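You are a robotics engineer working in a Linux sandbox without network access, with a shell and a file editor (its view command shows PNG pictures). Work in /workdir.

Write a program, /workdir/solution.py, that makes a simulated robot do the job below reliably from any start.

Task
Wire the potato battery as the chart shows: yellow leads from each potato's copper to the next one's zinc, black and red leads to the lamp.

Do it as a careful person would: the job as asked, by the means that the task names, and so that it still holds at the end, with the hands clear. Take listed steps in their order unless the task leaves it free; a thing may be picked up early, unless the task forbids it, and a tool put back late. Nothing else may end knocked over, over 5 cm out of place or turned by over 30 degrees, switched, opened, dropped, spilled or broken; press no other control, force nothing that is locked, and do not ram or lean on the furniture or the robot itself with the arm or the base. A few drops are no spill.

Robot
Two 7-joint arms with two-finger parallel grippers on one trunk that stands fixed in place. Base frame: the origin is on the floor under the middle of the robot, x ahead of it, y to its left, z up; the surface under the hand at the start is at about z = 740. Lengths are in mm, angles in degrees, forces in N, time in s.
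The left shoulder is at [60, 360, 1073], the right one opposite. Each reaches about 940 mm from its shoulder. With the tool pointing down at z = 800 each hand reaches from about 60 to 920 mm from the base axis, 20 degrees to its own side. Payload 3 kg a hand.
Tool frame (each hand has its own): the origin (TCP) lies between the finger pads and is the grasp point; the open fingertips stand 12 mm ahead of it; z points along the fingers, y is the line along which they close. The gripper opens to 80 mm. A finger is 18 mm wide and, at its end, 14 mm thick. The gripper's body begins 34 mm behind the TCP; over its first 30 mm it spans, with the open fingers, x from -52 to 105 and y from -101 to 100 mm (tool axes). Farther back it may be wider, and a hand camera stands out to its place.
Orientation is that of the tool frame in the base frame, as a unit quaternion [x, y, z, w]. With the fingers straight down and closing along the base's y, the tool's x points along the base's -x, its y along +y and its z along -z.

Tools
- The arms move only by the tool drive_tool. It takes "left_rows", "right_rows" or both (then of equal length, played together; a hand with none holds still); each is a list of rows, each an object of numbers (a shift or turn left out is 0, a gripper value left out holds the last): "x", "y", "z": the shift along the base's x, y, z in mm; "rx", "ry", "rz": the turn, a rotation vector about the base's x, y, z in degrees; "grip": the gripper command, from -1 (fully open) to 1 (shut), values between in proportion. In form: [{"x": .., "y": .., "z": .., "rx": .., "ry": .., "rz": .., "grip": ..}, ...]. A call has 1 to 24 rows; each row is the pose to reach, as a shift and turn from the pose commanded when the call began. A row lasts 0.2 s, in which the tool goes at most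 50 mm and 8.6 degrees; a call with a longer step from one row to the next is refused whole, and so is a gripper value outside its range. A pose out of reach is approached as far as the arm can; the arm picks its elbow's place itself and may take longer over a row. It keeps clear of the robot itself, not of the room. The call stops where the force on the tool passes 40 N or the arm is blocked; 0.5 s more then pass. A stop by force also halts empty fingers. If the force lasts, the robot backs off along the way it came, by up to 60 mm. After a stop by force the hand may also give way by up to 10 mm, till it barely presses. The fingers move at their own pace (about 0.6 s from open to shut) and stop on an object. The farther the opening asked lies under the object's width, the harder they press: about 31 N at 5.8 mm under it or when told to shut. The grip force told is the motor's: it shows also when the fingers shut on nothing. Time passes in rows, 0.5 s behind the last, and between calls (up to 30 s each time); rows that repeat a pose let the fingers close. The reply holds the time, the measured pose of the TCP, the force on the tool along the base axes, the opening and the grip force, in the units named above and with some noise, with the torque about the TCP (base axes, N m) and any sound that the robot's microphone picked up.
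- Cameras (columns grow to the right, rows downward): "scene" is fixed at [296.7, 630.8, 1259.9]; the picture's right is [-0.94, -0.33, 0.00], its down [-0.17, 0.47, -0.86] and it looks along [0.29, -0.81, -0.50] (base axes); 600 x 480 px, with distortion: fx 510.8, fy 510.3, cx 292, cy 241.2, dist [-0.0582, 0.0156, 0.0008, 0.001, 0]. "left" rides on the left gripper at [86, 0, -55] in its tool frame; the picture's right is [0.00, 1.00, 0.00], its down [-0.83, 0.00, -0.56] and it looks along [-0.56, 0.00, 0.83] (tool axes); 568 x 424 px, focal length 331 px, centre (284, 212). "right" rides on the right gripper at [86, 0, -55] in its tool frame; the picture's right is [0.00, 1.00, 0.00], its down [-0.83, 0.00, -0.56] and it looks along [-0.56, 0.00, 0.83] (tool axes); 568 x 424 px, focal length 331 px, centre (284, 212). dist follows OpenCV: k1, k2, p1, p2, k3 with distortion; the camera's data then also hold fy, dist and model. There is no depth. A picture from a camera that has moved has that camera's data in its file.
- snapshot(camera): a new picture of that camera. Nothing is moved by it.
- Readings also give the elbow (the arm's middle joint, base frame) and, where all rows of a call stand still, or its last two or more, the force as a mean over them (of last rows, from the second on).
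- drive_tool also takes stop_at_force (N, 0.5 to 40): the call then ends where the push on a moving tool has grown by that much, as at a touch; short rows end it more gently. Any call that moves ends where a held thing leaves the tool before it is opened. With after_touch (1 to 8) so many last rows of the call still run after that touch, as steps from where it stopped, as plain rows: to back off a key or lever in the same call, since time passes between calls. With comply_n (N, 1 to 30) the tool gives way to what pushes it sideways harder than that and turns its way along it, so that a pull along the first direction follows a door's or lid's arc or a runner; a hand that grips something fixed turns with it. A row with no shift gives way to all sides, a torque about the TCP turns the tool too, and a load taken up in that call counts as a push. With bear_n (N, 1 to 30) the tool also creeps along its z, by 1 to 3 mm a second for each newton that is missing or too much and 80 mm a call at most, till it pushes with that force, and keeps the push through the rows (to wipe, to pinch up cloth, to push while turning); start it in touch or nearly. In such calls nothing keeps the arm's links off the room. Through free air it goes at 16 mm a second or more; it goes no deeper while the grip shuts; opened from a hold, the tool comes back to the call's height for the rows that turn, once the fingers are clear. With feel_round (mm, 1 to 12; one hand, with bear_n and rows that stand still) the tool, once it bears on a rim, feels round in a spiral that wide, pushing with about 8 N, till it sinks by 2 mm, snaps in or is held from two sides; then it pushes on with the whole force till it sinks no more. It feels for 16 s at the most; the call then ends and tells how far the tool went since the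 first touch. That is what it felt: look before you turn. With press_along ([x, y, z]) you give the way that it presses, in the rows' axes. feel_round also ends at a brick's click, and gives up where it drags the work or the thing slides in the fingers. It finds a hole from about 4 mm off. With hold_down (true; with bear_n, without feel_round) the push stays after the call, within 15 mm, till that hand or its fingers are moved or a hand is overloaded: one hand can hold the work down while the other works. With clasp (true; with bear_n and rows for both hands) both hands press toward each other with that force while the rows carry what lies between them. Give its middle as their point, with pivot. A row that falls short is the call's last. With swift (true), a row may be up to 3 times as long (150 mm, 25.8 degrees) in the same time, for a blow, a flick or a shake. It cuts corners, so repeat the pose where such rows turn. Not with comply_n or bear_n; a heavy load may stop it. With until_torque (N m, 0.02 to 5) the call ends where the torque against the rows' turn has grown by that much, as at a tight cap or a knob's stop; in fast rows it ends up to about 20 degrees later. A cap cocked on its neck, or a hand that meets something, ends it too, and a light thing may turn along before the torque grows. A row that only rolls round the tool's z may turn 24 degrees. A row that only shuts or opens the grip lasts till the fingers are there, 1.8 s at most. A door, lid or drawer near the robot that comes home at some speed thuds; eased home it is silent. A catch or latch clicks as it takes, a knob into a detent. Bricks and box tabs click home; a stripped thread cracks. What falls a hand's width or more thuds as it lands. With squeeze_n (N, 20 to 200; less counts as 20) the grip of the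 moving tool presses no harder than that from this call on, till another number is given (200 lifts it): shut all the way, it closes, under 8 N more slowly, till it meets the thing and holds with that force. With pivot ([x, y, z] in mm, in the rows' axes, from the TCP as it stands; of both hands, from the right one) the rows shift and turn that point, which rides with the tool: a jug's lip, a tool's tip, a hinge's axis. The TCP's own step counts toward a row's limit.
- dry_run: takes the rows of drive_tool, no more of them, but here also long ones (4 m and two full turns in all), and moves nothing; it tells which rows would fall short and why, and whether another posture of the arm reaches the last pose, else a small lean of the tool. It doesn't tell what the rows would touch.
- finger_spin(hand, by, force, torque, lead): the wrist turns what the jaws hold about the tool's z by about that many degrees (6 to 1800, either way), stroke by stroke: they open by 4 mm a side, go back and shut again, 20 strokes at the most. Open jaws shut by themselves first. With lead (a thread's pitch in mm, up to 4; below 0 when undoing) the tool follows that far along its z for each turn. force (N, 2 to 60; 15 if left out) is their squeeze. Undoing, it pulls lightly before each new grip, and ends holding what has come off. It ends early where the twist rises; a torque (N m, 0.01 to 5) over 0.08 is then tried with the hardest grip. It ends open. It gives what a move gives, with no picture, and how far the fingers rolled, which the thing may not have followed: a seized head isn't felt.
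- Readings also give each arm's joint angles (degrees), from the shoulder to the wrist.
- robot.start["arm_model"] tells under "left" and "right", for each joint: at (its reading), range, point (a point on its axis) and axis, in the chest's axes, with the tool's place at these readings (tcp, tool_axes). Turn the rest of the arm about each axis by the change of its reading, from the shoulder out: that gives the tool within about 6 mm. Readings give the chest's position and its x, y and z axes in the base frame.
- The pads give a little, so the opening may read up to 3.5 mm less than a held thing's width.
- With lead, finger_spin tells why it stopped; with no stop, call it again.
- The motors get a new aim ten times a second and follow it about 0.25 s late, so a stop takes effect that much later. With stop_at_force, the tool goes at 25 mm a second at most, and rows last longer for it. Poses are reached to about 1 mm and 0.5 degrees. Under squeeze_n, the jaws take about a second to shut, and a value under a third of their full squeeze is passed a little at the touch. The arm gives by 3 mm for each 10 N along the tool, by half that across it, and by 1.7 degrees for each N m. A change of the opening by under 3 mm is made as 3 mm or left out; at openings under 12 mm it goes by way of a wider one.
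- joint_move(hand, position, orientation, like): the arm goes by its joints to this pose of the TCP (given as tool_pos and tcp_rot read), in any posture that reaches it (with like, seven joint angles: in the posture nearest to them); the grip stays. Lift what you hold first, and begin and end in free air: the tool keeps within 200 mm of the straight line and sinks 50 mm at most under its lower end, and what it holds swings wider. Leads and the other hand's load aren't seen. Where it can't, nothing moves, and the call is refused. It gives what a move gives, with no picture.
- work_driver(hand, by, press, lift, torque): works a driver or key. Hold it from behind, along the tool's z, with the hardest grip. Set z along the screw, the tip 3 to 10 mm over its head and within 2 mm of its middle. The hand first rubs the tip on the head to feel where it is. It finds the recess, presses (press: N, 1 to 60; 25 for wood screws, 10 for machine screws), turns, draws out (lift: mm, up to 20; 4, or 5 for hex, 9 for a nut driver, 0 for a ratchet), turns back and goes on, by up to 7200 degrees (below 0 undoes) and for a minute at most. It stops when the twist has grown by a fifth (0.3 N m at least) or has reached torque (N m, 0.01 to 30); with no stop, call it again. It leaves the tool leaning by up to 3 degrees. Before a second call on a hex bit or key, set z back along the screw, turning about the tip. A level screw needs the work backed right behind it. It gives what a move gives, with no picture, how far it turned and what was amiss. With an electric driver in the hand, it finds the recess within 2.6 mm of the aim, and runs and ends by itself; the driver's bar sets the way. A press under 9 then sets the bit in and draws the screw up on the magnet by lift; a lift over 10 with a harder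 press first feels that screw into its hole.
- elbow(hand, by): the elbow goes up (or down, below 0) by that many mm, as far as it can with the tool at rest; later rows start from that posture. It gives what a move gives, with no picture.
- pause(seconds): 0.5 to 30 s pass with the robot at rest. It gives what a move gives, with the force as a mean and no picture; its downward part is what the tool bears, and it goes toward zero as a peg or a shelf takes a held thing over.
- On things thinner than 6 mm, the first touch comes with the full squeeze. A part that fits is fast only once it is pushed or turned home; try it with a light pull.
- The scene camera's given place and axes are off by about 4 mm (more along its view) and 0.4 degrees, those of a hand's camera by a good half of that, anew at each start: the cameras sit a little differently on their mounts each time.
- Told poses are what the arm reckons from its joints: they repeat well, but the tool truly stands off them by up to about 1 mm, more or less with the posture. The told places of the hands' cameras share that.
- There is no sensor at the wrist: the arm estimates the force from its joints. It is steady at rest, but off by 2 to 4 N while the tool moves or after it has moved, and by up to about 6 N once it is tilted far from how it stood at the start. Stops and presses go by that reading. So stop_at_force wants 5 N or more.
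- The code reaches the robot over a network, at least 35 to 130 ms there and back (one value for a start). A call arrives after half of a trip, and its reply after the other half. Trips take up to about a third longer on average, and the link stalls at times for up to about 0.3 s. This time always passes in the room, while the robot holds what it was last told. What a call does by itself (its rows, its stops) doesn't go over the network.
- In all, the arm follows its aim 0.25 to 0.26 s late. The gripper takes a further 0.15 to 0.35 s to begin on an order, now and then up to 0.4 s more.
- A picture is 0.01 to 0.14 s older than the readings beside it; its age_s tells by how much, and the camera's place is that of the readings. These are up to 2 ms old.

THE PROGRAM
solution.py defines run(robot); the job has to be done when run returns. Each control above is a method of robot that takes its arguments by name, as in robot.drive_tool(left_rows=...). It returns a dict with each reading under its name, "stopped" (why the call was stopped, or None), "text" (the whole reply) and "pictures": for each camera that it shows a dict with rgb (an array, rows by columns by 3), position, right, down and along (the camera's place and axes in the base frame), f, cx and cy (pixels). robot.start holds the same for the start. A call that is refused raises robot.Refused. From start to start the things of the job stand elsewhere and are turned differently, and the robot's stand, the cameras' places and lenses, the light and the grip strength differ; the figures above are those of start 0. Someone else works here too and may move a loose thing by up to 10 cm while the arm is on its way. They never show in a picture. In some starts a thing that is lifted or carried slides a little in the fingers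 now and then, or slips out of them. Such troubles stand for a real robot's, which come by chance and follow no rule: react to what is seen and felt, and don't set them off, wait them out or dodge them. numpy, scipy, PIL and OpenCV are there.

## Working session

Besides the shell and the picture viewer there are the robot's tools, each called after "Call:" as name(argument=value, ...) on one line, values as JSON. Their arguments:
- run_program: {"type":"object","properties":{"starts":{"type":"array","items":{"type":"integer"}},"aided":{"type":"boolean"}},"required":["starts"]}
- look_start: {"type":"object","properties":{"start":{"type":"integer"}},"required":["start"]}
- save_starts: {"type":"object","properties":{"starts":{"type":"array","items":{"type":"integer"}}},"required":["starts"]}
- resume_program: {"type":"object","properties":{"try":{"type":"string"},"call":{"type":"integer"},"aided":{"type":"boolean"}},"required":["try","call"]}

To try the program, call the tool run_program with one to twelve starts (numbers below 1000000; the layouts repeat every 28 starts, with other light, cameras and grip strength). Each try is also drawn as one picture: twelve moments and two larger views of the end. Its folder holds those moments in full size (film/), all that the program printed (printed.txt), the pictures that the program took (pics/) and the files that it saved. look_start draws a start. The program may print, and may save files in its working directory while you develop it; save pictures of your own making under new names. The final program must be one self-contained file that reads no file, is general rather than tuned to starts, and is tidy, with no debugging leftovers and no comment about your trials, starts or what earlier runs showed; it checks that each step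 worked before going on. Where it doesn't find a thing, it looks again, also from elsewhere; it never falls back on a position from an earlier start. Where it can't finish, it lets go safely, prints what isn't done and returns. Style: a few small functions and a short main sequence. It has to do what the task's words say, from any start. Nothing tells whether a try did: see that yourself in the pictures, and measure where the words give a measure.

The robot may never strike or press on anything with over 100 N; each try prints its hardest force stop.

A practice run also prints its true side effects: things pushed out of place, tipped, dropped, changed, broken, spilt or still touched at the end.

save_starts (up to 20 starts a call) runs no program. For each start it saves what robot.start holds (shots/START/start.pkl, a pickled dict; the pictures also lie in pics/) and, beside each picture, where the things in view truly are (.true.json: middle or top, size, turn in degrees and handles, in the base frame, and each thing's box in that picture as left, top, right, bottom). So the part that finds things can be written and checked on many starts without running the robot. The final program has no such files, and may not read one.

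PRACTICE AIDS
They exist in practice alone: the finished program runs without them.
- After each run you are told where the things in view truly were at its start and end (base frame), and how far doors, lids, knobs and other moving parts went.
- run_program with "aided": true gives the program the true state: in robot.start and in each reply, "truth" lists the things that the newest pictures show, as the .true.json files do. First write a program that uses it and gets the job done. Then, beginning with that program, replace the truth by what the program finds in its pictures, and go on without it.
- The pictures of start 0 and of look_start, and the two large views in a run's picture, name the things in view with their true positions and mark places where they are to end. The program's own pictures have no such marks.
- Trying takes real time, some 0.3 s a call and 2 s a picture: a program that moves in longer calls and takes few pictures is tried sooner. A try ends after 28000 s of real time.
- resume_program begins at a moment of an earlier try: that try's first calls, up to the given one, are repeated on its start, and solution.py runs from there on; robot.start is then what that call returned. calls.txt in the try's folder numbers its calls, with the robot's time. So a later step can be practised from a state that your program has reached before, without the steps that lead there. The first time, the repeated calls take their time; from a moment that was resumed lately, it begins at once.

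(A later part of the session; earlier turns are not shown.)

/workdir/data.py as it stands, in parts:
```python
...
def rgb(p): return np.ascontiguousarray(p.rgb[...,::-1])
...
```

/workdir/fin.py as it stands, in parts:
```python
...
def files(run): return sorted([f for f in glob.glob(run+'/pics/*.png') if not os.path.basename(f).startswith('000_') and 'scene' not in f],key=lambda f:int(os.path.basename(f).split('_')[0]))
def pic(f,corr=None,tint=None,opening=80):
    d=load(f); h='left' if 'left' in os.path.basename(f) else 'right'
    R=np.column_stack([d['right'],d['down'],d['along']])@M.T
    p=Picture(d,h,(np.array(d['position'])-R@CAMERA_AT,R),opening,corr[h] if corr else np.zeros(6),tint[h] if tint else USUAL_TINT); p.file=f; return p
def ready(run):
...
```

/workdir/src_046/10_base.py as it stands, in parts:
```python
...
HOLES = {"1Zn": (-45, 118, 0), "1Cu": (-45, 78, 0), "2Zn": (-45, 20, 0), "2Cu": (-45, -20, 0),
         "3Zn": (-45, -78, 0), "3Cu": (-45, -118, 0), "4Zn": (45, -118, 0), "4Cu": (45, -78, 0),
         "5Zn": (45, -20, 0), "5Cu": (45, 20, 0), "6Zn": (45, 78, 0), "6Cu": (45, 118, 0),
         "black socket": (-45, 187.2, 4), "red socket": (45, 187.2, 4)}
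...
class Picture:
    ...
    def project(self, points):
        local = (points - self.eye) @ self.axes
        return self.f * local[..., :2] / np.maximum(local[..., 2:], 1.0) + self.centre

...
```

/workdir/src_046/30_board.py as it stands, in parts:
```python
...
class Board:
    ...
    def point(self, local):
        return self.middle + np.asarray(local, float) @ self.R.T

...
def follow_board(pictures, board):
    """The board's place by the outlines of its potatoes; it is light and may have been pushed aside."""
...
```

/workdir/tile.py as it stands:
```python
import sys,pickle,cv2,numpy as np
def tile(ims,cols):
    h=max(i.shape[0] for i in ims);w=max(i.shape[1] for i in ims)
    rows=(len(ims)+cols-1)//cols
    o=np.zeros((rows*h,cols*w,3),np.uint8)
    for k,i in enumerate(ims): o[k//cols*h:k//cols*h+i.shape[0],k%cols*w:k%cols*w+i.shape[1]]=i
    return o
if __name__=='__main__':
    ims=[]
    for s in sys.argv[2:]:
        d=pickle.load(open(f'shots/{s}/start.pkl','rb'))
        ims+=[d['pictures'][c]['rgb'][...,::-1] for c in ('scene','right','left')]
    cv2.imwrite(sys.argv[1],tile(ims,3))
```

Call:
run_program(starts=[296,300,303,304,305,306,307,308,309,311,314,315])

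```text
start 296: the program ran to its end; ended at 2557 s after 1927 calls; force stops 0; side effects: none; picture: runs/046_start296/film.png
truly, at the start (base frame, mm): black lead middle [353.0, -26.0, 764.0]; black lamp plug middle [333.0, 28.0, 746.0], turned 11.0 degrees; zinc nail plug middle [314.0, -104.0, 747.0], turned -124.0 degrees; red lead middle [605.0, 177.0, 745.0]; red lamp plug middle [620.0, 205.0, 746.0], turned 82.0 degrees; copper strip plug middle [610.0, 171.0, 749.0], turned 132.0 degrees; yellow lead middle [513.0, 175.0, 745.0]; copper strip plug middle [496.0, 168.0, 746.0], turned -42.0 degrees; zinc nail plug middle [534.0, 170.0, 746.0], turned 127.0 degrees; yellow lead middle [319.0, -262.0, 752.0]; copper strip plug middle [279.0, -351.0, 746.0], turned 96.0 degrees; zinc nail plug middle [261.0, -308.0, 746.0], turned 170.0 degrees; yellow lead middle [326.0, -285.0, 758.0]; copper strip plug middle [327.0, -256.0, 746.0], turned -55.0 degrees; zinc nail plug middle [260.0, -231.0, 746.0], turned -107.0 degrees; yellow lead middle [483.0, -358.0, 760.0]
truly, at the end (base frame, mm): black lead middle [390.0, -61.0, 814.0]; black lamp plug middle [410.0, 15.0, 799.0], turned -143.0 degrees; zinc nail plug middle [410.0, -54.0, 795.0], turned 172.0 degrees; red lead middle [488.0, -67.0, 815.0]; red lamp plug middle [500.0, 15.0, 799.0], turned -122.0 degrees; copper strip plug middle [500.0, -54.0, 795.0], turned 92.0 degrees; yellow lead middle [492.0, -172.0, 809.0]; copper strip plug middle [500.0, -250.0, 795.0], turned -87.0 degrees; zinc nail plug middle [500.0, -192.0, 795.0], turned 117.0 degrees; yellow lead middle [422.0, -273.0, 801.0]; copper strip plug middle [410.0, -192.0, 795.0], turned 88.0 degrees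; zinc nail plug middle [410.0, -250.0, 795.0], turned -36.0 degrees; yellow lead middle [405.0, -137.0, 812.0]; copper strip plug middle [410.0, -94.0, 795.0], turned 89.0 degrees; zinc nail plug middle [410.0, -152.0, 795.0], turned 43.0 degrees; yellow lead middle [548.0, -107.0, 799.0]
445 s: no plug was seen hanging clear
546 s: a move fell short (out of reach)
1246 s: another lead fell off this one and must not get under the wiring
2227 s: no plug was seen hanging clear

start 300: the program ran to its end; ended at 2606 s after 1944 calls; force stops 0; side effects: none; picture: runs/046_start300/film.png
truly, at the start (base frame, mm): black lead middle [363.0, -62.0, 745.0]; black lamp plug middle [365.0, -84.0, 746.0], turned -17.0 degrees; zinc nail plug middle [324.0, -52.0, 746.0], turned 165.0 degrees; red lead middle [583.0, 110.0, 767.0]; red lamp plug middle [647.0, 46.0, 746.0], turned -28.0 degrees; copper strip plug middle [507.0, 65.0, 775.0], turned -94.0 degrees; yellow lead middle [384.0, 35.0, 758.0]; copper strip plug middle [333.0, 21.0, 746.0], turned 167.0 degrees; zinc nail plug middle [402.0, 16.0, 746.0], turned -95.0 degrees; yellow lead middle [405.0, -442.0, 765.0]; copper strip plug middle [312.0, -462.0, 746.0], turned 172.0 degrees; zinc nail plug middle [529.0, -396.0, 746.0], turned 85.0 degrees; yellow lead middle [352.0, -285.0, 751.0]; copper strip plug middle [325.0, -199.0, 746.0], turned -144.0 degrees; zinc nail plug middle [351.0, -296.0, 748.0], turned 38.0 degrees; yellow lead middle [697.0, -481.0, 755.0]
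truly, at the end (base frame, mm): black lead middle [442.0, -91.0, 813.0]; black lamp plug middle [460.0, -35.0, 799.0], turned -94.0 degrees; zinc nail plug middle [460.0, -104.0, 797.0], turned -55.0 degrees; red lead middle [567.0, -109.0, 797.0]; red lamp plug middle [550.0, -35.0, 799.0], turned -150.0 degrees; copper strip plug middle [550.0, -104.0, 795.0], turned -87.0 degrees; yellow lead middle [432.0, -228.0, 800.0]; copper strip plug middle [460.0, -242.0, 795.0], turned -87.0 degrees; zinc nail plug middle [460.0, -300.0, 795.0], turned -44.0 degrees; yellow lead middle [433.0, -146.0, 796.0]; copper strip plug middle [460.0, -144.0, 795.0], turned 90.0 degrees; zinc nail plug middle [460.0, -202.0, 795.0], turned 178.0 degrees; yellow lead middle [495.0, -295.0, 810.0]; copper strip plug middle [460.0, -340.0, 795.0], turned -90.0 degrees; zinc nail plug middle [550.0, -340.0, 795.0], turned 44.0 degrees; yellow lead middle [548.0, -219.0, 813.0]
168 s: no plug was seen hanging clear
1176 s: no plug was seen hanging clear
2471 s: a plug did not go home

start 303: the program ran to its end; ended at 2207 s after 1725 calls; force stops 0; side effects: none; picture: runs/046_start303/film.png
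truly, at the start (base frame, mm): black lead middle [331.0, 118.0, 759.0]; black lamp plug middle [321.0, 187.0, 746.0], turned 133.0 degrees; zinc nail plug middle [309.0, 41.0, 746.0], turned -69.0 degrees; red lead middle [293.0, -65.0, 745.0]; red lamp plug middle [322.0, -90.0, 746.0], turned -30.0 degrees; copper strip plug middle [280.0, -83.0, 749.0], turned 59.0 degrees; yellow lead middle [602.0, 105.0, 754.0]; copper strip plug middle [578.0, 61.0, 746.0], turned -133.0 degrees; zinc nail plug middle [616.0, 119.0, 746.0], turned 101.0 degrees; yellow lead middle [304.0, -337.0, 755.0]; copper strip plug middle [309.0, -318.0, 746.0], turned -91.0 degrees; zinc nail plug middle [304.0, -348.0, 746.0], turned 67.0 degrees; yellow lead middle [322.0, -157.0, 767.0]; copper strip plug middle [309.0, -232.0, 746.0], turned -95.0 degrees; zinc nail plug middle [264.0, -137.0, 746.0], turned -171.0 degrees; yellow lead middle [452.0, -460.0, 755.0]
truly, at the end (base frame, mm): black lead middle [422.0, -69.0, 811.0]; black lamp plug middle [410.0, 15.0, 799.0], turned 167.0 degrees; zinc nail plug middle [410.0, -54.0, 795.0], turned -26.0 degrees; red lead middle [489.0, -68.0, 809.0]; red lamp plug middle [500.0, 15.0, 799.0], turned -138.0 degrees; copper strip plug middle [500.0, -54.0, 795.0], turned 90.0 degrees; yellow lead middle [432.0, -265.0, 804.0]; copper strip plug middle [410.0, -192.0, 795.0], turned 87.0 degrees; zinc nail plug middle [410.0, -250.0, 795.0], turned 23.0 degrees; yellow lead middle [515.0, -171.0, 809.0]; copper strip plug middle [500.0, -152.0, 795.0], turned 91.0 degrees; zinc nail plug middle [500.0, -94.0, 795.0], turned -131.0 degrees; yellow lead middle [445.0, -248.0, 815.0]; copper strip plug middle [410.0, -290.0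, 795.0], turned 93.0 degrees; zinc nail plug middle [500.0, -290.0, 795.0], turned 39.0 degrees; yellow lead middle [514.0, -177.0, 800.0]
1306 s: another lead fell off this one and must not get under the wiring

start 304: the program ran to its end; ended at 1999 s after 1557 calls; force stops 1, the hardest at 40 N; side effects: none; picture: runs/046_start304/film.png
truly, at the start (base frame, mm): black lead middle [373.0, 303.0, 748.0]; black lamp plug middle [348.0, 269.0, 747.0], turned -118.0 degrees; zinc nail plug middle [385.0, 281.0, 746.0], turned -22.0 degrees; red lead middle [438.0, 290.0, 755.0]; red lamp plug middle [423.0, 274.0, 746.0], turned -82.0 degrees; copper strip plug middle [472.0, 262.0, 746.0], turned -33.0 degrees; yellow lead middle [584.0, 224.0, 755.0]; copper strip plug middle [583.0, 164.0, 746.0], turned -99.0 degrees; zinc nail plug middle [643.0, 210.0, 746.0], turned -10.0 degrees; yellow lead middle [348.0, -309.0, 765.0]; copper strip plug middle [328.0, -361.0, 746.0], turned -14.0 degrees; zinc nail plug middle [301.0, -241.0, 746.0], turned 133.0 degrees; yellow lead middle [327.0, -203.0, 761.0]; copper strip plug middle [304.0, -119.0, 746.0], turned 65.0 degrees; zinc nail plug middle [309.0, -219.0, 753.0], turned 116.0 degrees; yellow lead middle [499.0, -397.0, 755.0]
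truly, at the end (base frame, mm): black lead middle [419.0, 127.0, 799.0]; black lamp plug middle [410.0, 115.0, 799.0], turned -81.0 degrees; zinc nail plug middle [410.0, 46.0, 795.0], turned 65.0 degrees; red lead middle [464.0, 45.0, 826.0]; red lamp plug middle [500.0, 115.0, 799.0], turned -29.0 degrees; copper strip plug middle [500.0, 46.0, 795.0], turned -92.0 degrees; yellow lead middle [539.0, -48.0, 791.0]; copper strip plug middle [500.0, -52.0, 795.0], turned 93.0 degrees; zinc nail plug middle [500.0, 6.0, 795.0], turned 154.0 degrees; yellow lead middle [441.0, -159.0, 817.0]; copper strip plug middle [410.0, -190.0, 795.0], turned -93.0 degrees; zinc nail plug middle [500.0, -190.0, 795.0], turned 141.0 degrees; yellow lead middle [392.0, -62.0, 797.0]; copper strip plug middle [410.0, 6.0, 795.0], turned -93.0 degrees; zinc nail plug middle [410.0, -52.0, 795.0], turned -62.0 degrees; yellow lead middle [476.0, -77.0, 812.0]

start 305: the program ran to its end; ended at 2368 s after 1751 calls; force stops 0; side effects: none; picture: runs/046_start305/film.png
truly, at the start (base frame, mm): black lead middle [548.0, 310.0, 744.0]; black lamp plug middle [495.0, 267.0, 746.0], turned -145.0 degrees; zinc nail plug middle [529.0, 281.0, 746.0], turned -165.0 degrees; red lead middle [416.0, 145.0, 742.0]; red lamp plug middle [425.0, 8.0, 747.0], turned -7.0 degrees; copper strip plug middle [451.0, 171.0, 747.0], turned -65.0 degrees; yellow lead middle [642.0, 296.0, 753.0]; copper strip plug middle [644.0, 270.0, 746.0], turned -64.0 degrees; zinc nail plug middle [685.0, 268.0, 746.0], turned -148.0 degrees; yellow lead middle [454.0, -151.0, 757.0]; copper strip plug middle [471.0, -41.0, 746.0], turned -4.0 degrees; zinc nail plug middle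 [461.0, -171.0, 746.0], turned 122.0 degrees; yellow lead middle [520.0, -334.0, 758.0]; copper strip plug middle [500.0, -339.0, 746.0], turned 65.0 degrees; zinc nail plug middle [540.0, -347.0, 746.0], turned 133.0 degrees; yellow lead middle [443.0, -190.0, 756.0]
truly, at the end (base frame, mm): black lead middle [524.0, 49.0, 801.0]; black lamp plug middle [560.0, 115.0, 799.0], turned 19.0 degrees; zinc nail plug middle [560.0, 46.0, 795.0], turned 89.0 degrees; red lead middle [651.0, 42.0, 821.0]; red lamp plug middle [650.0, 115.0, 799.0], turned 159.0 degrees; copper strip plug middle [650.0, 46.0, 795.0], turned 87.0 degrees; yellow lead middle [636.0, -75.0, 800.0]; copper strip plug middle [650.0, -149.0, 795.0], turned 90.0 degrees; zinc nail plug middle [650.0, -92.0, 797.0], turned 44.0 degrees; yellow lead middle [529.0, -153.0, 796.0]; copper strip plug middle [560.0, -92.0, 795.0], turned 87.0 degrees; zinc nail plug middle [560.0, -150.0, 795.0], turned -140.0 degrees; yellow lead middle [575.0, -185.0, 802.0]; copper strip plug middle [560.0, -190.0, 795.0], turned 87.0 degrees; zinc nail plug middle [650.0, -190.0, 795.0], turned 137.0 degrees; yellow lead middle [524.0, -56.0, 800.0]
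440 s: the hand met something above the lead

start 306: the program ran to its end; ended at 2296 s after 1688 calls; force stops 0; side effects: none; picture: runs/046_start306/film.png
truly, at the start (base frame, mm): black lead middle [538.0, 286.0, 749.0]; black lamp plug middle [536.0, 269.0, 747.0], turned -45.0 degrees; zinc nail plug middle [579.0, 266.0, 746.0], turned -16.0 degrees; red lead middle [529.0, 209.0, 758.0]; red lamp plug middle [519.0, 184.0, 746.0], turned 166.0 degrees; copper strip plug middle [493.0, 133.0, 747.0], turned -118.0 degrees; yellow lead middle [740.0, 296.0, 746.0]; copper strip plug middle [694.0, 278.0, 746.0], turned -124.0 degrees; zinc nail plug middle [738.0, 267.0, 746.0], turned 166.0 degrees; yellow lead middle [487.0, -212.0, 756.0]; copper strip plug middle [487.0, -107.0, 746.0], turned 168.0 degrees; zinc nail plug middle [503.0, -219.0, 746.0], turned -18.0 degrees; yellow lead middle [540.0, -235.0, 773.0]; copper strip plug middle [488.0, -171.0, 746.0], turned -127.0 degrees; zinc nail plug middle [635.0, -285.0, 775.0], turned -90.0 degrees; yellow lead middle [524.0, -292.0, 759.0]
truly, at the end (base frame, mm): black lead middle [604.0, 32.0, 814.0]; black lamp plug middle [618.0, 106.0, 799.0], turned -145.0 degrees; zinc nail plug middle [615.0, 37.0, 796.0], turned -135.0 degrees; red lead middle [743.0, 43.0, 792.0]; red lamp plug middle [707.0, 103.0, 799.0], turned -164.0 degrees; copper strip plug middle [705.0, 34.0, 795.0], turned 91.0 degrees; yellow lead middle [742.0, -14.0, 784.0]; copper strip plug middle [702.0, -64.0, 795.0], turned -91.0 degrees; zinc nail plug middle [704.0, -6.0, 795.0], turned -124.0 degrees; yellow lead middle [636.0, -80.0, 801.0]; copper strip plug middle [610.0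, -101.0, 795.0], turned -91.0 degrees; zinc nail plug middle [608.0, -159.0, 795.0], turned 46.0 degrees; yellow lead middle [599.0, 16.0, 795.0]; copper strip plug middle [614.0, -3.0, 795.0], turned 91.0 degrees; zinc nail plug middle [612.0, -61.0, 795.0], turned 101.0 degrees; yellow lead middle [666.0, -162.0, 800.0]
1938 s: another lead fell off this one and must not get under the wiring

start 307: the program ran to its end; ended at 2336 s after 1839 calls; force stops 0; side effects: none; picture: runs/046_start307/film.png
truly, at the start (base frame, mm): black lead middle [511.0, -172.0, 743.0]; black lamp plug middle [507.0, -268.0, 746.0], turned -173.0 degrees; zinc nail plug middle [479.0, -83.0, 746.0], turned -176.0 degrees; red lead middle [660.0, 187.0, 744.0]; red lamp plug middle [626.0, 129.0, 746.0], turned -41.0 degrees; copper strip plug middle [669.0, 121.0, 746.0], turned -104.0 degrees; yellow lead middle [612.0, 86.0, 758.0]; copper strip plug middle [743.0, 184.0, 746.0], turned -121.0 degrees; zinc nail plug middle [466.0, -6.0, 746.0], turned -92.0 degrees; yellow lead middle [554.0, -381.0, 765.0]; copper strip plug middle [671.0, -405.0, 746.0], turned -92.0 degrees; zinc nail plug middle [469.0, -379.0, 746.0], turned -134.0 degrees; yellow lead middle [561.0, -472.0, 762.0]; copper strip plug middle [534.0, -540.0, 746.0], turned 35.0 degrees; zinc nail plug middle [530.0, -374.0, 746.0], turned 144.0 degrees; yellow lead middle [524.0, -370.0, 762.0]
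truly, at the end (base frame, mm): black lead middle [596.0, -32.0, 802.0]; black lamp plug middle [610.0, -35.0, 799.0], turned 107.0 degrees; zinc nail plug middle [610.0, -104.0, 795.0], turned -4.0 degrees; red lead middle [693.0, -24.0, 800.0]; red lamp plug middle [700.0, -35.0, 799.0], turned -33.0 degrees; copper strip plug middle [700.0, -104.0, 795.0], turned -91.0 degrees; yellow lead middle [740.0, -140.0, 801.0]; copper strip plug middle [700.0, -202.0, 795.0], turned 87.0 degrees; zinc nail plug middle [700.0, -144.0, 795.0], turned 8.0 degrees; yellow lead middle [575.0, -134.0, 812.0]; copper strip plug middle [610.0, -144.0, 795.0], turned 93.0 degrees; zinc nail plug middle [610.0, -202.0, 795.0], turned -163.0 degrees; yellow lead middle [667.0, -306.0, 803.0]; copper strip plug middle [610.0, -340.0, 795.0], turned 87.0 degrees; zinc nail plug middle [700.0, -340.0, 795.0], turned -162.0 degrees; yellow lead middle [636.0, -229.0, 801.0]
1494 s: the hand met something above the lead
1912 s: a move fell short (out of reach)

start 308: the program ran to its end; ended at 2097 s after 1617 calls; force stops 0; side effects: none; picture: runs/046_start308/film.png
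truly, at the start (base frame, mm): black lead middle [453.0, 121.0, 748.0]; black lamp plug middle [465.0, 39.0, 746.0], turned -12.0 degrees; zinc nail plug middle [514.0, 226.0, 746.0], turned 71.0 degrees; red lead middle [550.0, 76.0, 746.0]; red lamp plug middle [630.0, 88.0, 746.0], turned 73.0 degrees; copper strip plug middle [473.0, 96.0, 746.0], turned 88.0 degrees; yellow lead middle [716.0, 210.0, 746.0]; copper strip plug middle [654.0, 167.0, 746.0], turned 6.0 degrees; zinc nail plug middle [690.0, 181.0, 746.0], turned -176.0 degrees; yellow lead middle [424.0, -277.0, 753.0]; copper strip plug middle [430.0, -364.0, 746.0], turned 142.0 degrees; zinc nail plug middle [432.0, -192.0, 747.0], turned -157.0 degrees; yellow lead middle [451.0, -207.0, 755.0]; copper strip plug middle [468.0, -159.0, 746.0], turned 104.0 degrees; zinc nail plug middle [419.0, -246.0, 746.0], turned -113.0 degrees; yellow lead middle [596.0, -463.0, 755.0]
truly, at the end (base frame, mm): black lead middle [525.0, -50.0, 795.0]; black lamp plug middle [560.0, 15.0, 799.0], turned 63.0 degrees; zinc nail plug middle [560.0, -54.0, 795.0], turned -62.0 degrees; red lead middle [650.0, -66.0, 824.0]; red lamp plug middle [650.0, 15.0, 799.0], turned 48.0 degrees; copper strip plug middle [650.0, -53.0, 795.0], turned 89.0 degrees; yellow lead middle [661.0, -74.0, 798.0]; copper strip plug middle [650.0, -152.0, 795.0], turned -91.0 degrees; zinc nail plug middle [650.0, -94.0, 795.0], turned -34.0 degrees; yellow lead middle [641.0, -173.0, 799.0]; copper strip plug middle [650.0, -249.0, 795.0], turned 93.0 degrees; zinc nail plug middle [650.0, -192.0, 795.0], turned 125.0 degrees; yellow lead middle [545.0, -134.0, 809.0]; copper strip plug middle [560.0, -94.0, 795.0],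 turned 87.0 degrees; zinc nail plug middle [560.0, -152.0, 795.0], turned -167.0 degrees; yellow lead middle [595.0, -249.0, 802.0]

start 309: the program ran to its end; ended at 2450 s after 1758 calls; force stops 0; side effects: none; picture: runs/046_start309/film.png
truly, at the start (base frame, mm): black lead middle [423.0, 71.0, 745.0]; black lamp plug middle [419.0, -84.0, 746.0], turned -19.0 degrees; zinc nail plug middle [405.0, 164.0, 747.0], turned -161.0 degrees; red lead middle [552.0, 102.0, 765.0]; red lamp plug middle [687.0, 98.0, 746.0], turned 29.0 degrees; copper strip plug middle [407.0, 88.0, 748.0], turned 93.0 degrees; yellow lead middle [569.0, 132.0, 759.0]; copper strip plug middle [675.0, 174.0, 747.0], turned 137.0 degrees; zinc nail plug middle [459.0, 68.0, 748.0], turned -76.0 degrees; yellow lead middle [409.0, -419.0, 760.0]; copper strip plug middle [422.0, -455.0, 747.0], turned -92.0 degrees; zinc nail plug middle [390.0, -350.0, 746.0], turned -67.0 degrees; yellow lead middle [400.0, -199.0, 755.0]; copper strip plug middle [402.0, -223.0, 746.0], turned -143.0 degrees; zinc nail plug middle [400.0, -141.0, 746.0], turned 117.0 degrees; yellow lead middle [567.0, -327.0, 764.0]
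truly, at the end (base frame, mm): black lead middle [537.0, -66.0, 818.0]; black lamp plug middle [510.0, 15.0, 799.0], turned 114.0 degrees; zinc nail plug middle [510.0, -54.0, 795.0], turned -65.0 degrees; red lead middle [579.0, -61.0, 825.0]; red lamp plug middle [600.0, 15.0, 799.0], turned -25.0 degrees; copper strip plug middle [600.0, -54.0, 795.0], turned -89.0 degrees; yellow lead middle [570.0, -182.0, 800.0]; copper strip plug middle [600.0, -249.0, 795.0], turned 90.0 degrees; zinc nail plug middle [600.0, -192.0, 795.0], turned 103.0 degrees; yellow lead middle [549.0, -251.0, 805.0]; copper strip plug middle [510.0, -289.0, 795.0], turned 87.0 degrees; zinc nail plug middle [600.0, -290.0, 795.0], turned 176.0 degrees; yellow lead middle [494.0, -185.0, 806.0]; copper strip plug middle [510.0, -192.0, 795.0], turned 89.0 degrees; zinc nail plug middle [510.0, -250.0, 795.0], turned -76.0 degrees; yellow lead middle [516.0, -80.0, 802.0]
1697 s: the lead got caught or slipped as it was lifted
1805 s: another lead hangs on this one

start 311: the program ran to its end; ended at 2559 s after 1936 calls; force stops 0; side effects: none; picture: runs/046_start311/film.png
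truly, at the start (base frame, mm): black lead middle [509.0, 56.0, 753.0]; black lamp plug middle [516.0, 46.0, 746.0], turned -42.0 degrees; zinc nail plug middle [486.0, -44.0, 746.0], turned -46.0 degrees; red lead middle [675.0, 136.0, 750.0]; red lamp plug middle [624.0, 131.0, 746.0], turned 156.0 degrees; copper strip plug middle [655.0, 119.0, 746.0], turned -125.0 degrees; yellow lead middle [619.0, 58.0, 757.0]; copper strip plug middle [781.0, -12.0, 746.0], turned 61.0 degrees; zinc nail plug middle [495.0, 76.0, 746.0], turned -180.0 degrees; yellow lead middle [505.0, -344.0, 768.0]; copper strip plug middle [513.0, -346.0, 746.0], turned -60.0 degrees; zinc nail plug middle [470.0, -334.0, 746.0], turned -168.0 degrees; yellow lead middle [510.0, -344.0, 766.0]; copper strip plug middle [504.0, -313.0, 746.0], turned -93.0 degrees; zinc nail plug middle [522.0, -400.0, 746.0], turned -103.0 degrees; yellow lead middle [675.0, -523.0, 755.0]
truly, at the end (base frame, mm): black lead middle [637.0, -94.0, 813.0]; black lamp plug middle [610.0, -35.0, 799.0], turned -158.0 degrees; zinc nail plug middle [610.0, -104.0, 795.0], turned 31.0 degrees; red lead middle [698.0, -37.0, 816.0]; red lamp plug middle [700.0, -35.0, 799.0], turned -138.0 degrees; copper strip plug middle [700.0, -104.0, 795.0], turned -92.0 degrees; yellow lead middle [726.0, -225.0, 805.0]; copper strip plug middle [700.0, -299.0, 795.0], turned -93.0 degrees; zinc nail plug middle [700.0, -242.0, 796.0], turned -107.0 degrees; yellow lead middle [611.0, -248.0, 807.0]; copper strip plug middle [610.0, -242.0, 795.0], turned -87.0 degrees; zinc nail plug middle [610.0, -300.0, 795.0], turned -127.0 degrees; yellow lead middle [587.0, -132.0, 806.0]; copper strip plug middle [611.0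, -143.0, 796.0], turned -90.0 degrees; zinc nail plug middle [610.0, -202.0, 795.0], turned 126.0 degrees; yellow lead middle [626.0, -295.0, 806.0]
1910 s: no plug was seen hanging clear

start 314: the program ran to its end; ended at 2185 s after 1603 calls; force stops 0; side effects: none; picture: runs/046_start314/film.png
truly, at the start (base frame, mm): black lead middle [466.0, 142.0, 745.0]; black lamp plug middle [442.0, 46.0, 746.0], turned -48.0 degrees; zinc nail plug middle [579.0, 119.0, 746.0], turned 49.0 degrees; red lead middle [467.0, -71.0, 743.0]; red lamp plug middle [442.0, -179.0, 746.0], turned -150.0 degrees; copper strip plug middle [480.0, 26.0, 746.0], turned -6.0 degrees; yellow lead middle [780.0, 117.0, 745.0]; copper strip plug middle [785.0, 122.0, 746.0], turned 66.0 degrees; zinc nail plug middle [821.0, 81.0, 746.0], turned -32.0 degrees; yellow lead middle [468.0, -438.0, 764.0]; copper strip plug middle [457.0, -361.0, 746.0], turned -45.0 degrees; zinc nail plug middle [461.0, -498.0, 746.0], turned 134.0 degrees; yellow lead middle [427.0, -362.0, 745.0]; copper strip plug middle [423.0, -241.0, 746.0], turned 145.0 degrees; zinc nail plug middle [437.0, -529.0, 746.0], turned -144.0 degrees; yellow lead middle [445.0, -322.0, 754.0]
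truly, at the end (base frame, mm): black lead middle [550.0, -112.0, 801.0]; black lamp plug middle [560.0, -35.0, 799.0], turned 100.0 degrees; zinc nail plug middle [560.0, -104.0, 796.0], turned 130.0 degrees; red lead middle [687.0, -40.0, 794.0]; red lamp plug middle [650.0, -35.0, 800.0], turned 151.0 degrees; copper strip plug middle [650.0, -104.0, 795.0], turned 87.0 degrees; yellow lead middle [641.0, -126.0, 799.0]; copper strip plug middle [650.0, -202.0, 795.0], turned 92.0 degrees; zinc nail plug middle [650.0, -144.0, 795.0], turned -175.0 degrees; yellow lead middle [591.0, -237.0, 804.0]; copper strip plug middle [560.0, -242.0, 795.0], turned -89.0 degrees; zinc nail plug middle [560.0, -300.0, 795.0], turned -114.0 degrees; yellow lead middle [641.0, -307.0, 812.0]; copper strip plug middle [560.0, -340.0, 795.0], turned -93.0 degrees; zinc nail plug middle [650.0, -340.0, 795.0], turned -149.0 degrees; yellow lead middle [670.0, -219.0, 799.0]

start 315: the program ran to its end; ended at 2190 s after 1605 calls; force stops 0; side effects: none; picture: runs/046_start315/film.png
truly, at the start (base frame, mm): black lead middle [399.0, 199.0, 751.0]; black lamp plug middle [383.0, 175.0, 746.0], turned -103.0 degrees; zinc nail plug middle [427.0, 167.0, 746.0], turned -34.0 degrees; red lead middle [534.0, 205.0, 749.0]; red lamp plug middle [479.0, 172.0, 746.0], turned 64.0 degrees; copper strip plug middle [517.0, 169.0, 746.0], turned -128.0 degrees; yellow lead middle [656.0, 143.0, 750.0]; copper strip plug middle [597.0, 159.0, 746.0], turned 151.0 degrees; zinc nail plug middle [677.0, 113.0, 746.0], turned -144.0 degrees; yellow lead middle [390.0, -415.0, 766.0]; copper strip plug middle [371.0, -453.0, 746.0], turned -99.0 degrees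; zinc nail plug middle [354.0, -344.0, 746.0], turned 101.0 degrees; yellow lead middle [402.0, -312.0, 771.0]; copper strip plug middle [357.0, -276.0, 746.0], turned -21.0 degrees; zinc nail plug middle [378.0, -340.0, 755.0], turned -29.0 degrees; yellow lead middle [456.0, -268.0, 774.0]
truly, at the end (base frame, mm): black lead middle [482.0, 27.0, 803.0]; black lamp plug middle [460.0, 15.0, 799.0], turned -176.0 degrees; zinc nail plug middle [460.0, -54.0, 795.0], turned -154.0 degrees; red lead middle [544.0, -62.0, 818.0]; red lamp plug middle [550.0, 15.0, 799.0], turned 59.0 degrees; copper strip plug middle [550.0, -54.0, 795.0], turned 89.0 degrees; yellow lead middle [515.0, -193.0, 809.0]; copper strip plug middle [550.0, -250.0, 795.0], turned 93.0 degrees; zinc nail plug middle [550.0, -192.0, 795.0], turned -112.0 degrees; yellow lead middle [506.0, -255.0, 820.0]; copper strip plug middle [460.0, -290.0, 795.0], turned -90.0 degrees; zinc nail plug middle [550.0, -290.0, 795.0], turned 40.0 degrees; yellow lead middle [452.0, -218.0, 811.0]; copper strip plug middle [460.0, -192.0, 795.0], turned -87.0 degrees; zinc nail plug middle [460.0, -250.0, 797.0], turned -49.0 degrees; yellow lead middle [452.0, -158.0, 816.0]
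```

```bash
cd /workdir && cmp solution.py final_046.py && python fin.py 046; cat runs/046_start300/printed.txt
```

```text
046_start296 board -1.26  1Cu -2/-0.2 2Zn -2/+0.1 2Cu -1/-0.3 3Zn -2/-1.3 3Cu +0/+0.3 4Zn -2/+0.5 4Cu +0/+0.8 5Zn -2/+0.6 5Cu -2/+0.0 6Zn -1/+0.9 1Zn -1/+0.3 bla +1/+0.8 6Cu -1/-0.4 red +0/-1.0
046_start300 board -1.32  1Cu +0/+0.0 2Zn +0/+1.3 2Cu +0/+1.9 3Zn +1/+1.3 3Cu +0/+0.3 4Zn -1/+0.8 4Cu +0/+0.1 5Zn -1/+1.0 5Cu +0/-1.3 6Zn -2/-0.4 1Zn +1/+1.5 bla -2/-0.1 6Cu +0/+1.2 red +0/-1.5
046_start303 board -1.31  1Cu +0/+0.2 2Zn -1/-0.1 2Cu +0/+0.1 3Zn -1/+0.5 3Cu +0/+0.4 4Zn -1/+0.5 4Cu +0/+0.5 5Zn -1/+1.1 5Cu +0/-0.0 6Zn +0/+1.0 1Zn +0/+0.8 bla +0/-0.6 6Cu -1/+1.2 red +0/-0.9
046_start304 board -1.33  1Cu -1/-0.5 2Zn -2/+0.4 2Cu +0/+1.2 3Zn -2/-0.9 3Cu -1/+0.0 4Zn -2/+0.3 4Cu -1/-0.1 5Zn -2/-0.4 5Cu -1/-0.3 6Zn -1/+0.7 1Zn -1/+1.1 bla -1/+0.2 6Cu +0/-0.3 red +0/+0.8
046_start305 board -1.29  1Cu -1/-1.2 2Zn -2/-0.2 2Cu +0/+0.1 3Zn +0/+0.8 3Cu +0/-0.2 4Zn -1/+0.1 4Cu +0/+1.7 5Zn +1/+4.0 5Cu +1/+0.6 6Zn -2/+0.0 1Zn -1/-1.1 bla +1/+0.5 6Cu +0/-0.3 red +0/-0.9
046_start306 board -1.35  1Cu +0/+0.4 2Zn -1/+0.6 2Cu +0/-0.2 3Zn -1/+0.4 3Cu -1/+0.4 4Zn -1/+0.2 4Cu +1/+2.3 5Zn -1/+0.2 5Cu +0/+1.6 6Zn +0/+3.0 1Zn +1/+2.0 bla -1/-5.2 6Cu +0/+1.2 red -1/-1.0
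046_start307 board -1.37  1Cu -1/+0.4 2Zn -2/-0.2 2Cu -1/-0.4 3Zn -2/-0.0 3Cu +0/+0.3 4Zn -1/+0.3 4Cu -1/-0.8 5Zn -1/+0.3 5Cu +0/-0.8 6Zn -1/+0.6 1Zn -1/+0.9 bla -1/-1.3 6Cu +0/+1.7 red +0/-0.1
046_start308 board -1.30  1Cu +0/+0.1 2Zn +0/+1.2 2Cu +0/+0.4 3Zn -2/-1.6 3Cu -1/-0.4 4Zn -2/-0.1 4Cu -1/-0.1 5Zn -2/+2.1 5Cu -1/+1.5 6Zn -2/+1.4 1Zn +0/+0.7 bla +0/+1.4 6Cu -1/+0.3 red -1/-1.3
046_start309 board -1.30  1Cu +1/+0.4 2Zn -1/+0.2 2Cu -1/-0.8 3Zn -1/-0.0 3Cu -1/+0.4 4Zn -1/+0.1 4Cu +0/+0.0 5Zn -1/+1.7 5Cu -1/-0.4 6Zn -2/-1.2 1Zn +0/-0.7 bla +0/+0.8 6Cu +0/+0.8 red +0/-0.5
046_start311 board -1.31  1Cu +0/+3.2 2Zn -1/+0.4 2Cu +1/+1.4 3Zn +0/+3.1 3Cu -1/-0.1 4Zn +0/+0.4 4Cu -1/-0.2 5Zn +0/+2.2 5Cu -1/-0.7 6Zn +0/+1.3 1Zn +0/+1.0 bla -2/-0.7 6Cu +0/-0.2 red -2/-0.8
046_start314 board -1.33  1Cu -1/-0.4 2Zn -1/+0.0 2Cu -1/+0.1 3Zn -1/+0.4 3Cu +0/+0.4 4Zn -1/+1.1 4Cu +0/+0.3 5Zn -1/+1.0 5Cu +0/+0.5 6Zn -1/-0.2 1Zn +1/+1.1 bla -1/-0.0 6Cu -1/-0.5 red +0/+0.8
046_start315 board -1.24  1Cu +0/+0.5 2Zn -1/+1.2 2Cu -1/-0.6 3Zn +1/+3.2 3Cu -1/+0.8 4Zn -1/+0.2 4Cu +0/+0.5 5Zn -1/-0.3 5Cu -1/-0.1 6Zn -1/-0.3 1Zn -1/+0.2 bla +1/+0.4 6Cu -1/-0.8 red +0/-1.4
168 s: no plug was seen hanging clear
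1176 s: no plug was seen hanging clear
2471 s: a plug did not go home
```

View /workdir/view/a.png

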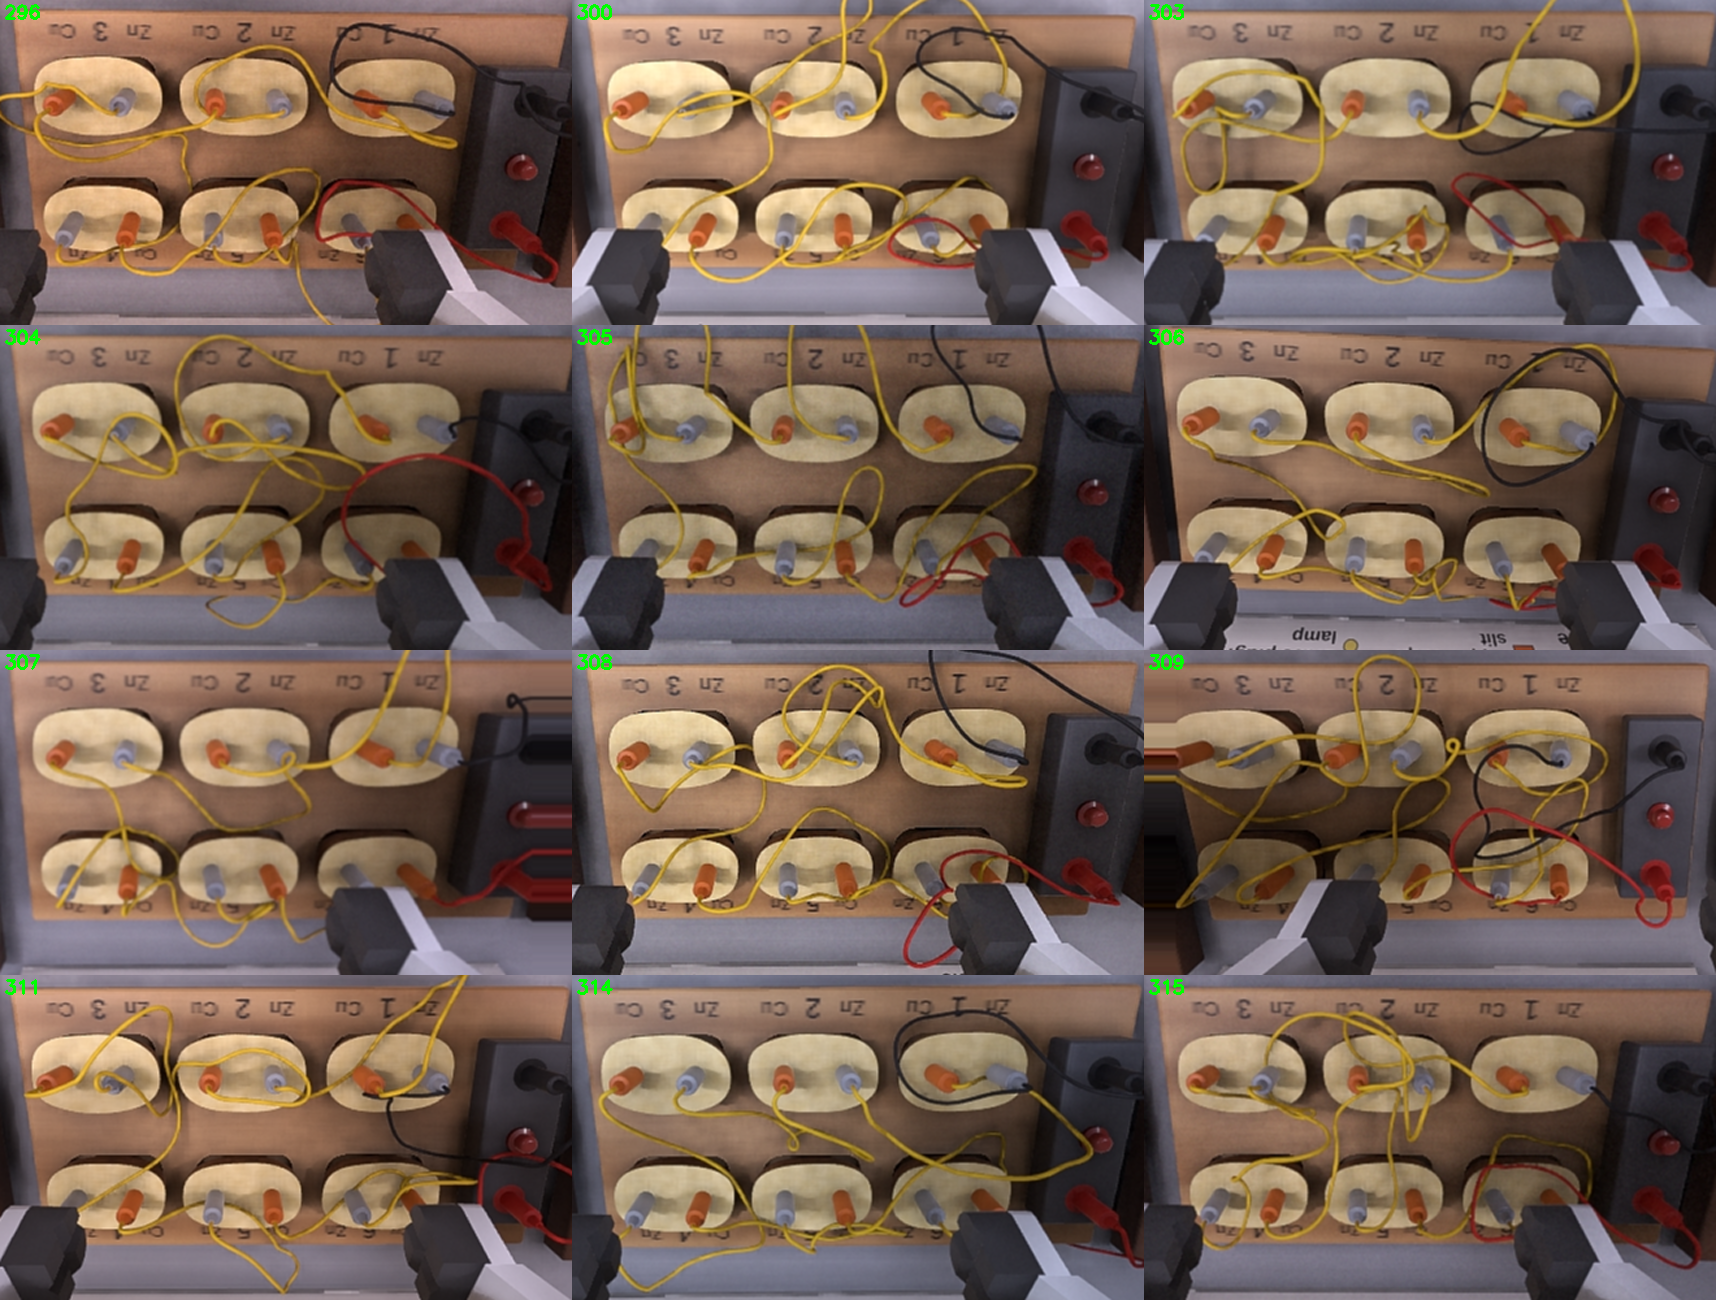

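```bash
cd /workdir && cat > /tmp/cl.py <<'E'
import sys; sys.path.insert(0,'/workdir')
from fin import *
tiles=[]
for run,name in (('runs/046_start300','1Zn'),('runs/046_start305','5Zn'),('runs/046_start315','3Zn')):
    sc,c,t=ready(run); P=[pic(f,c,t) for f in files(run)[-21:]]
    b=follow_board(P,sc.board); h=b.point(HOLES[name])
    V=[]
    for p in P:
        uv=p.project(h+6*Z)
        if 35<uv[0]<533 and 35<uv[1]<330:
            d=p.eye-h; V.append((np.linalg.norm(d)-2*np.linalg.norm(d[:2]),p,uv))
    V.sort(key=lambda v:np.linalg.norm(v[1].eye-h))
    V=V[:6]
    for _,p,uv in V:
        i=cv2.getRectSubPix(rgb(p),(66,66),tuple(map(float,uv)))
        i=cv2.resize(i,None,fx=4,fy=4,interpolation=cv2.INTER_CUBIC); cv2.putText(i,run[-3:]+' '+name,(4,18),0,.6,(0,255,0),2); tiles.append(i)
    tiles+= [np.zeros_like(tiles[0])]*(6-len(V))
cv2.imwrite('view/b.png',tile(tiles,6))
E
python /tmp/cl.py; tail -5 runs/046_start300/calls.txt
```

```text
1940 2598.8 s drive_tool
1941 2598.9 s snapshot
1942 2603.1 s drive_tool
1943 2604.8 s joint_move
1944 2605.7 s joint_move
```

View /workdir/view/b.png

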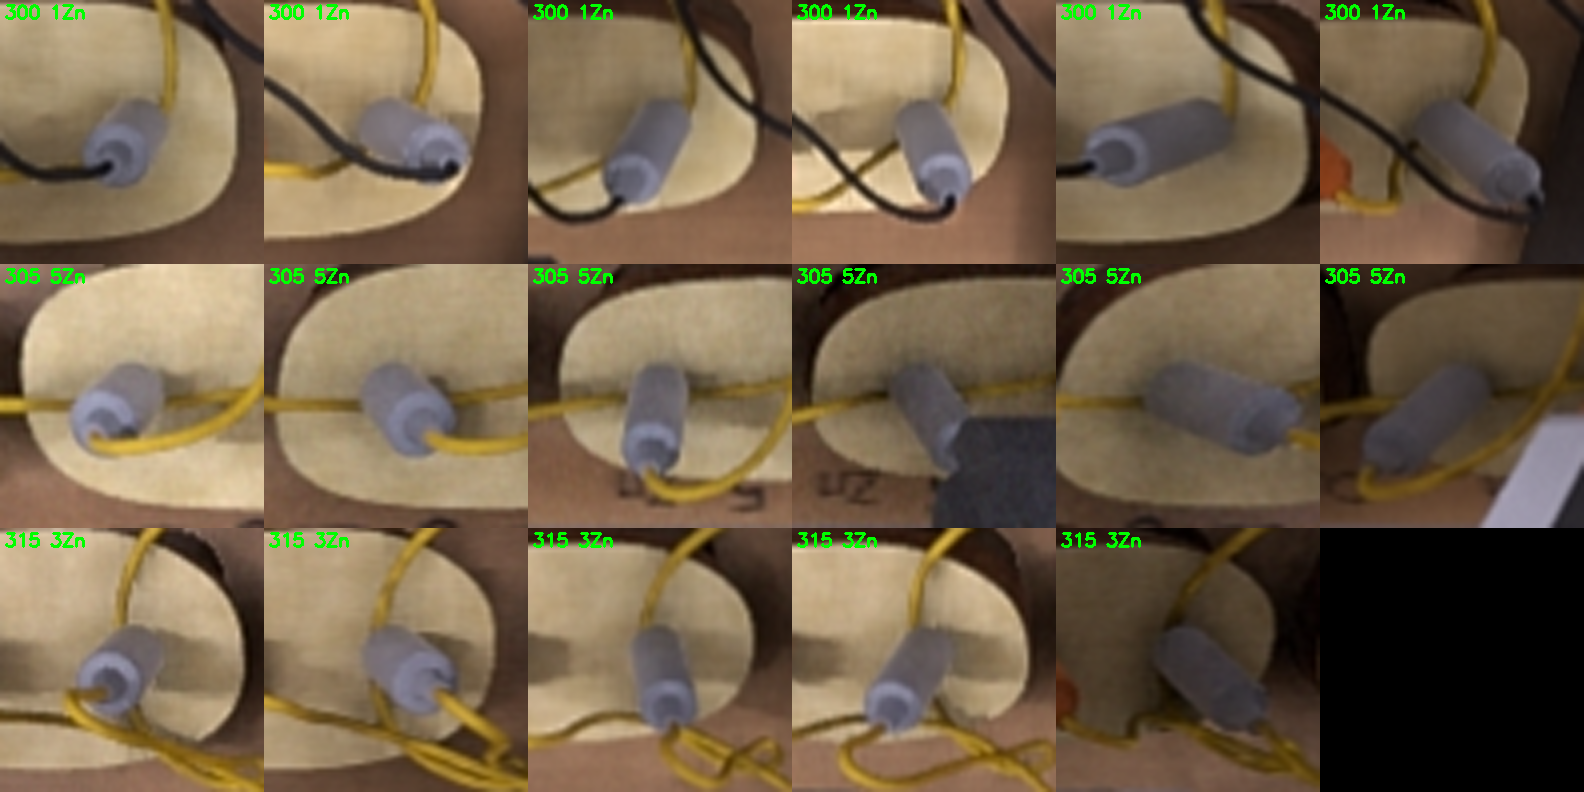

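```bash
cd /workdir && cmp solution.py final_046.py && echo "solution.py is the file tried in run 046"; grep -nE "^(import|from) " solution.py; grep -nE "open\(|pickle|truth|/workdir|# dev|imread|np\.load|os\." solution.py; grep -n "#" solution.py | grep -v -- "-----" | head; grep -n "print(" solution.py; python /tmp/lint.py; cat runs/046_start*/printed.txt | sed 's/^[0-9]* s: //' | sort | uniq -c
```

```text
solution.py is the file tried in run 046
7:import functools
8:import itertools
10:import cv2
11:import numpy as np
12:from scipy import ndimage, optimize, sparse, stats
13:from scipy.sparse import csgraph
14:from scipy.spatial import cKDTree
15:from scipy.spatial.transform import Rotation
1062:    # Where the target lies between the pads (aside, ahead), and what that costs.
2010:        print(f"{rig.state['t']:.0f} s: {trouble}")
2031:        print("Not done: the board was not found, so no lead was wired")
2036:        print(f"Not done: the {colour} lead between", " and ".join(ends.values()))
long calibrate 26
long sweep 25
set()
undefined set()
max line 146 9
      2 a move fell short (out of reach)
      1 a plug did not go home
      3 another lead fell off this one and must not get under the wiring
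      1 another lead hangs on this one
      5 no plug was seen hanging clear
      2 the hand met something above the lead
      1 the lead got caught or slipped as it was lifted
```

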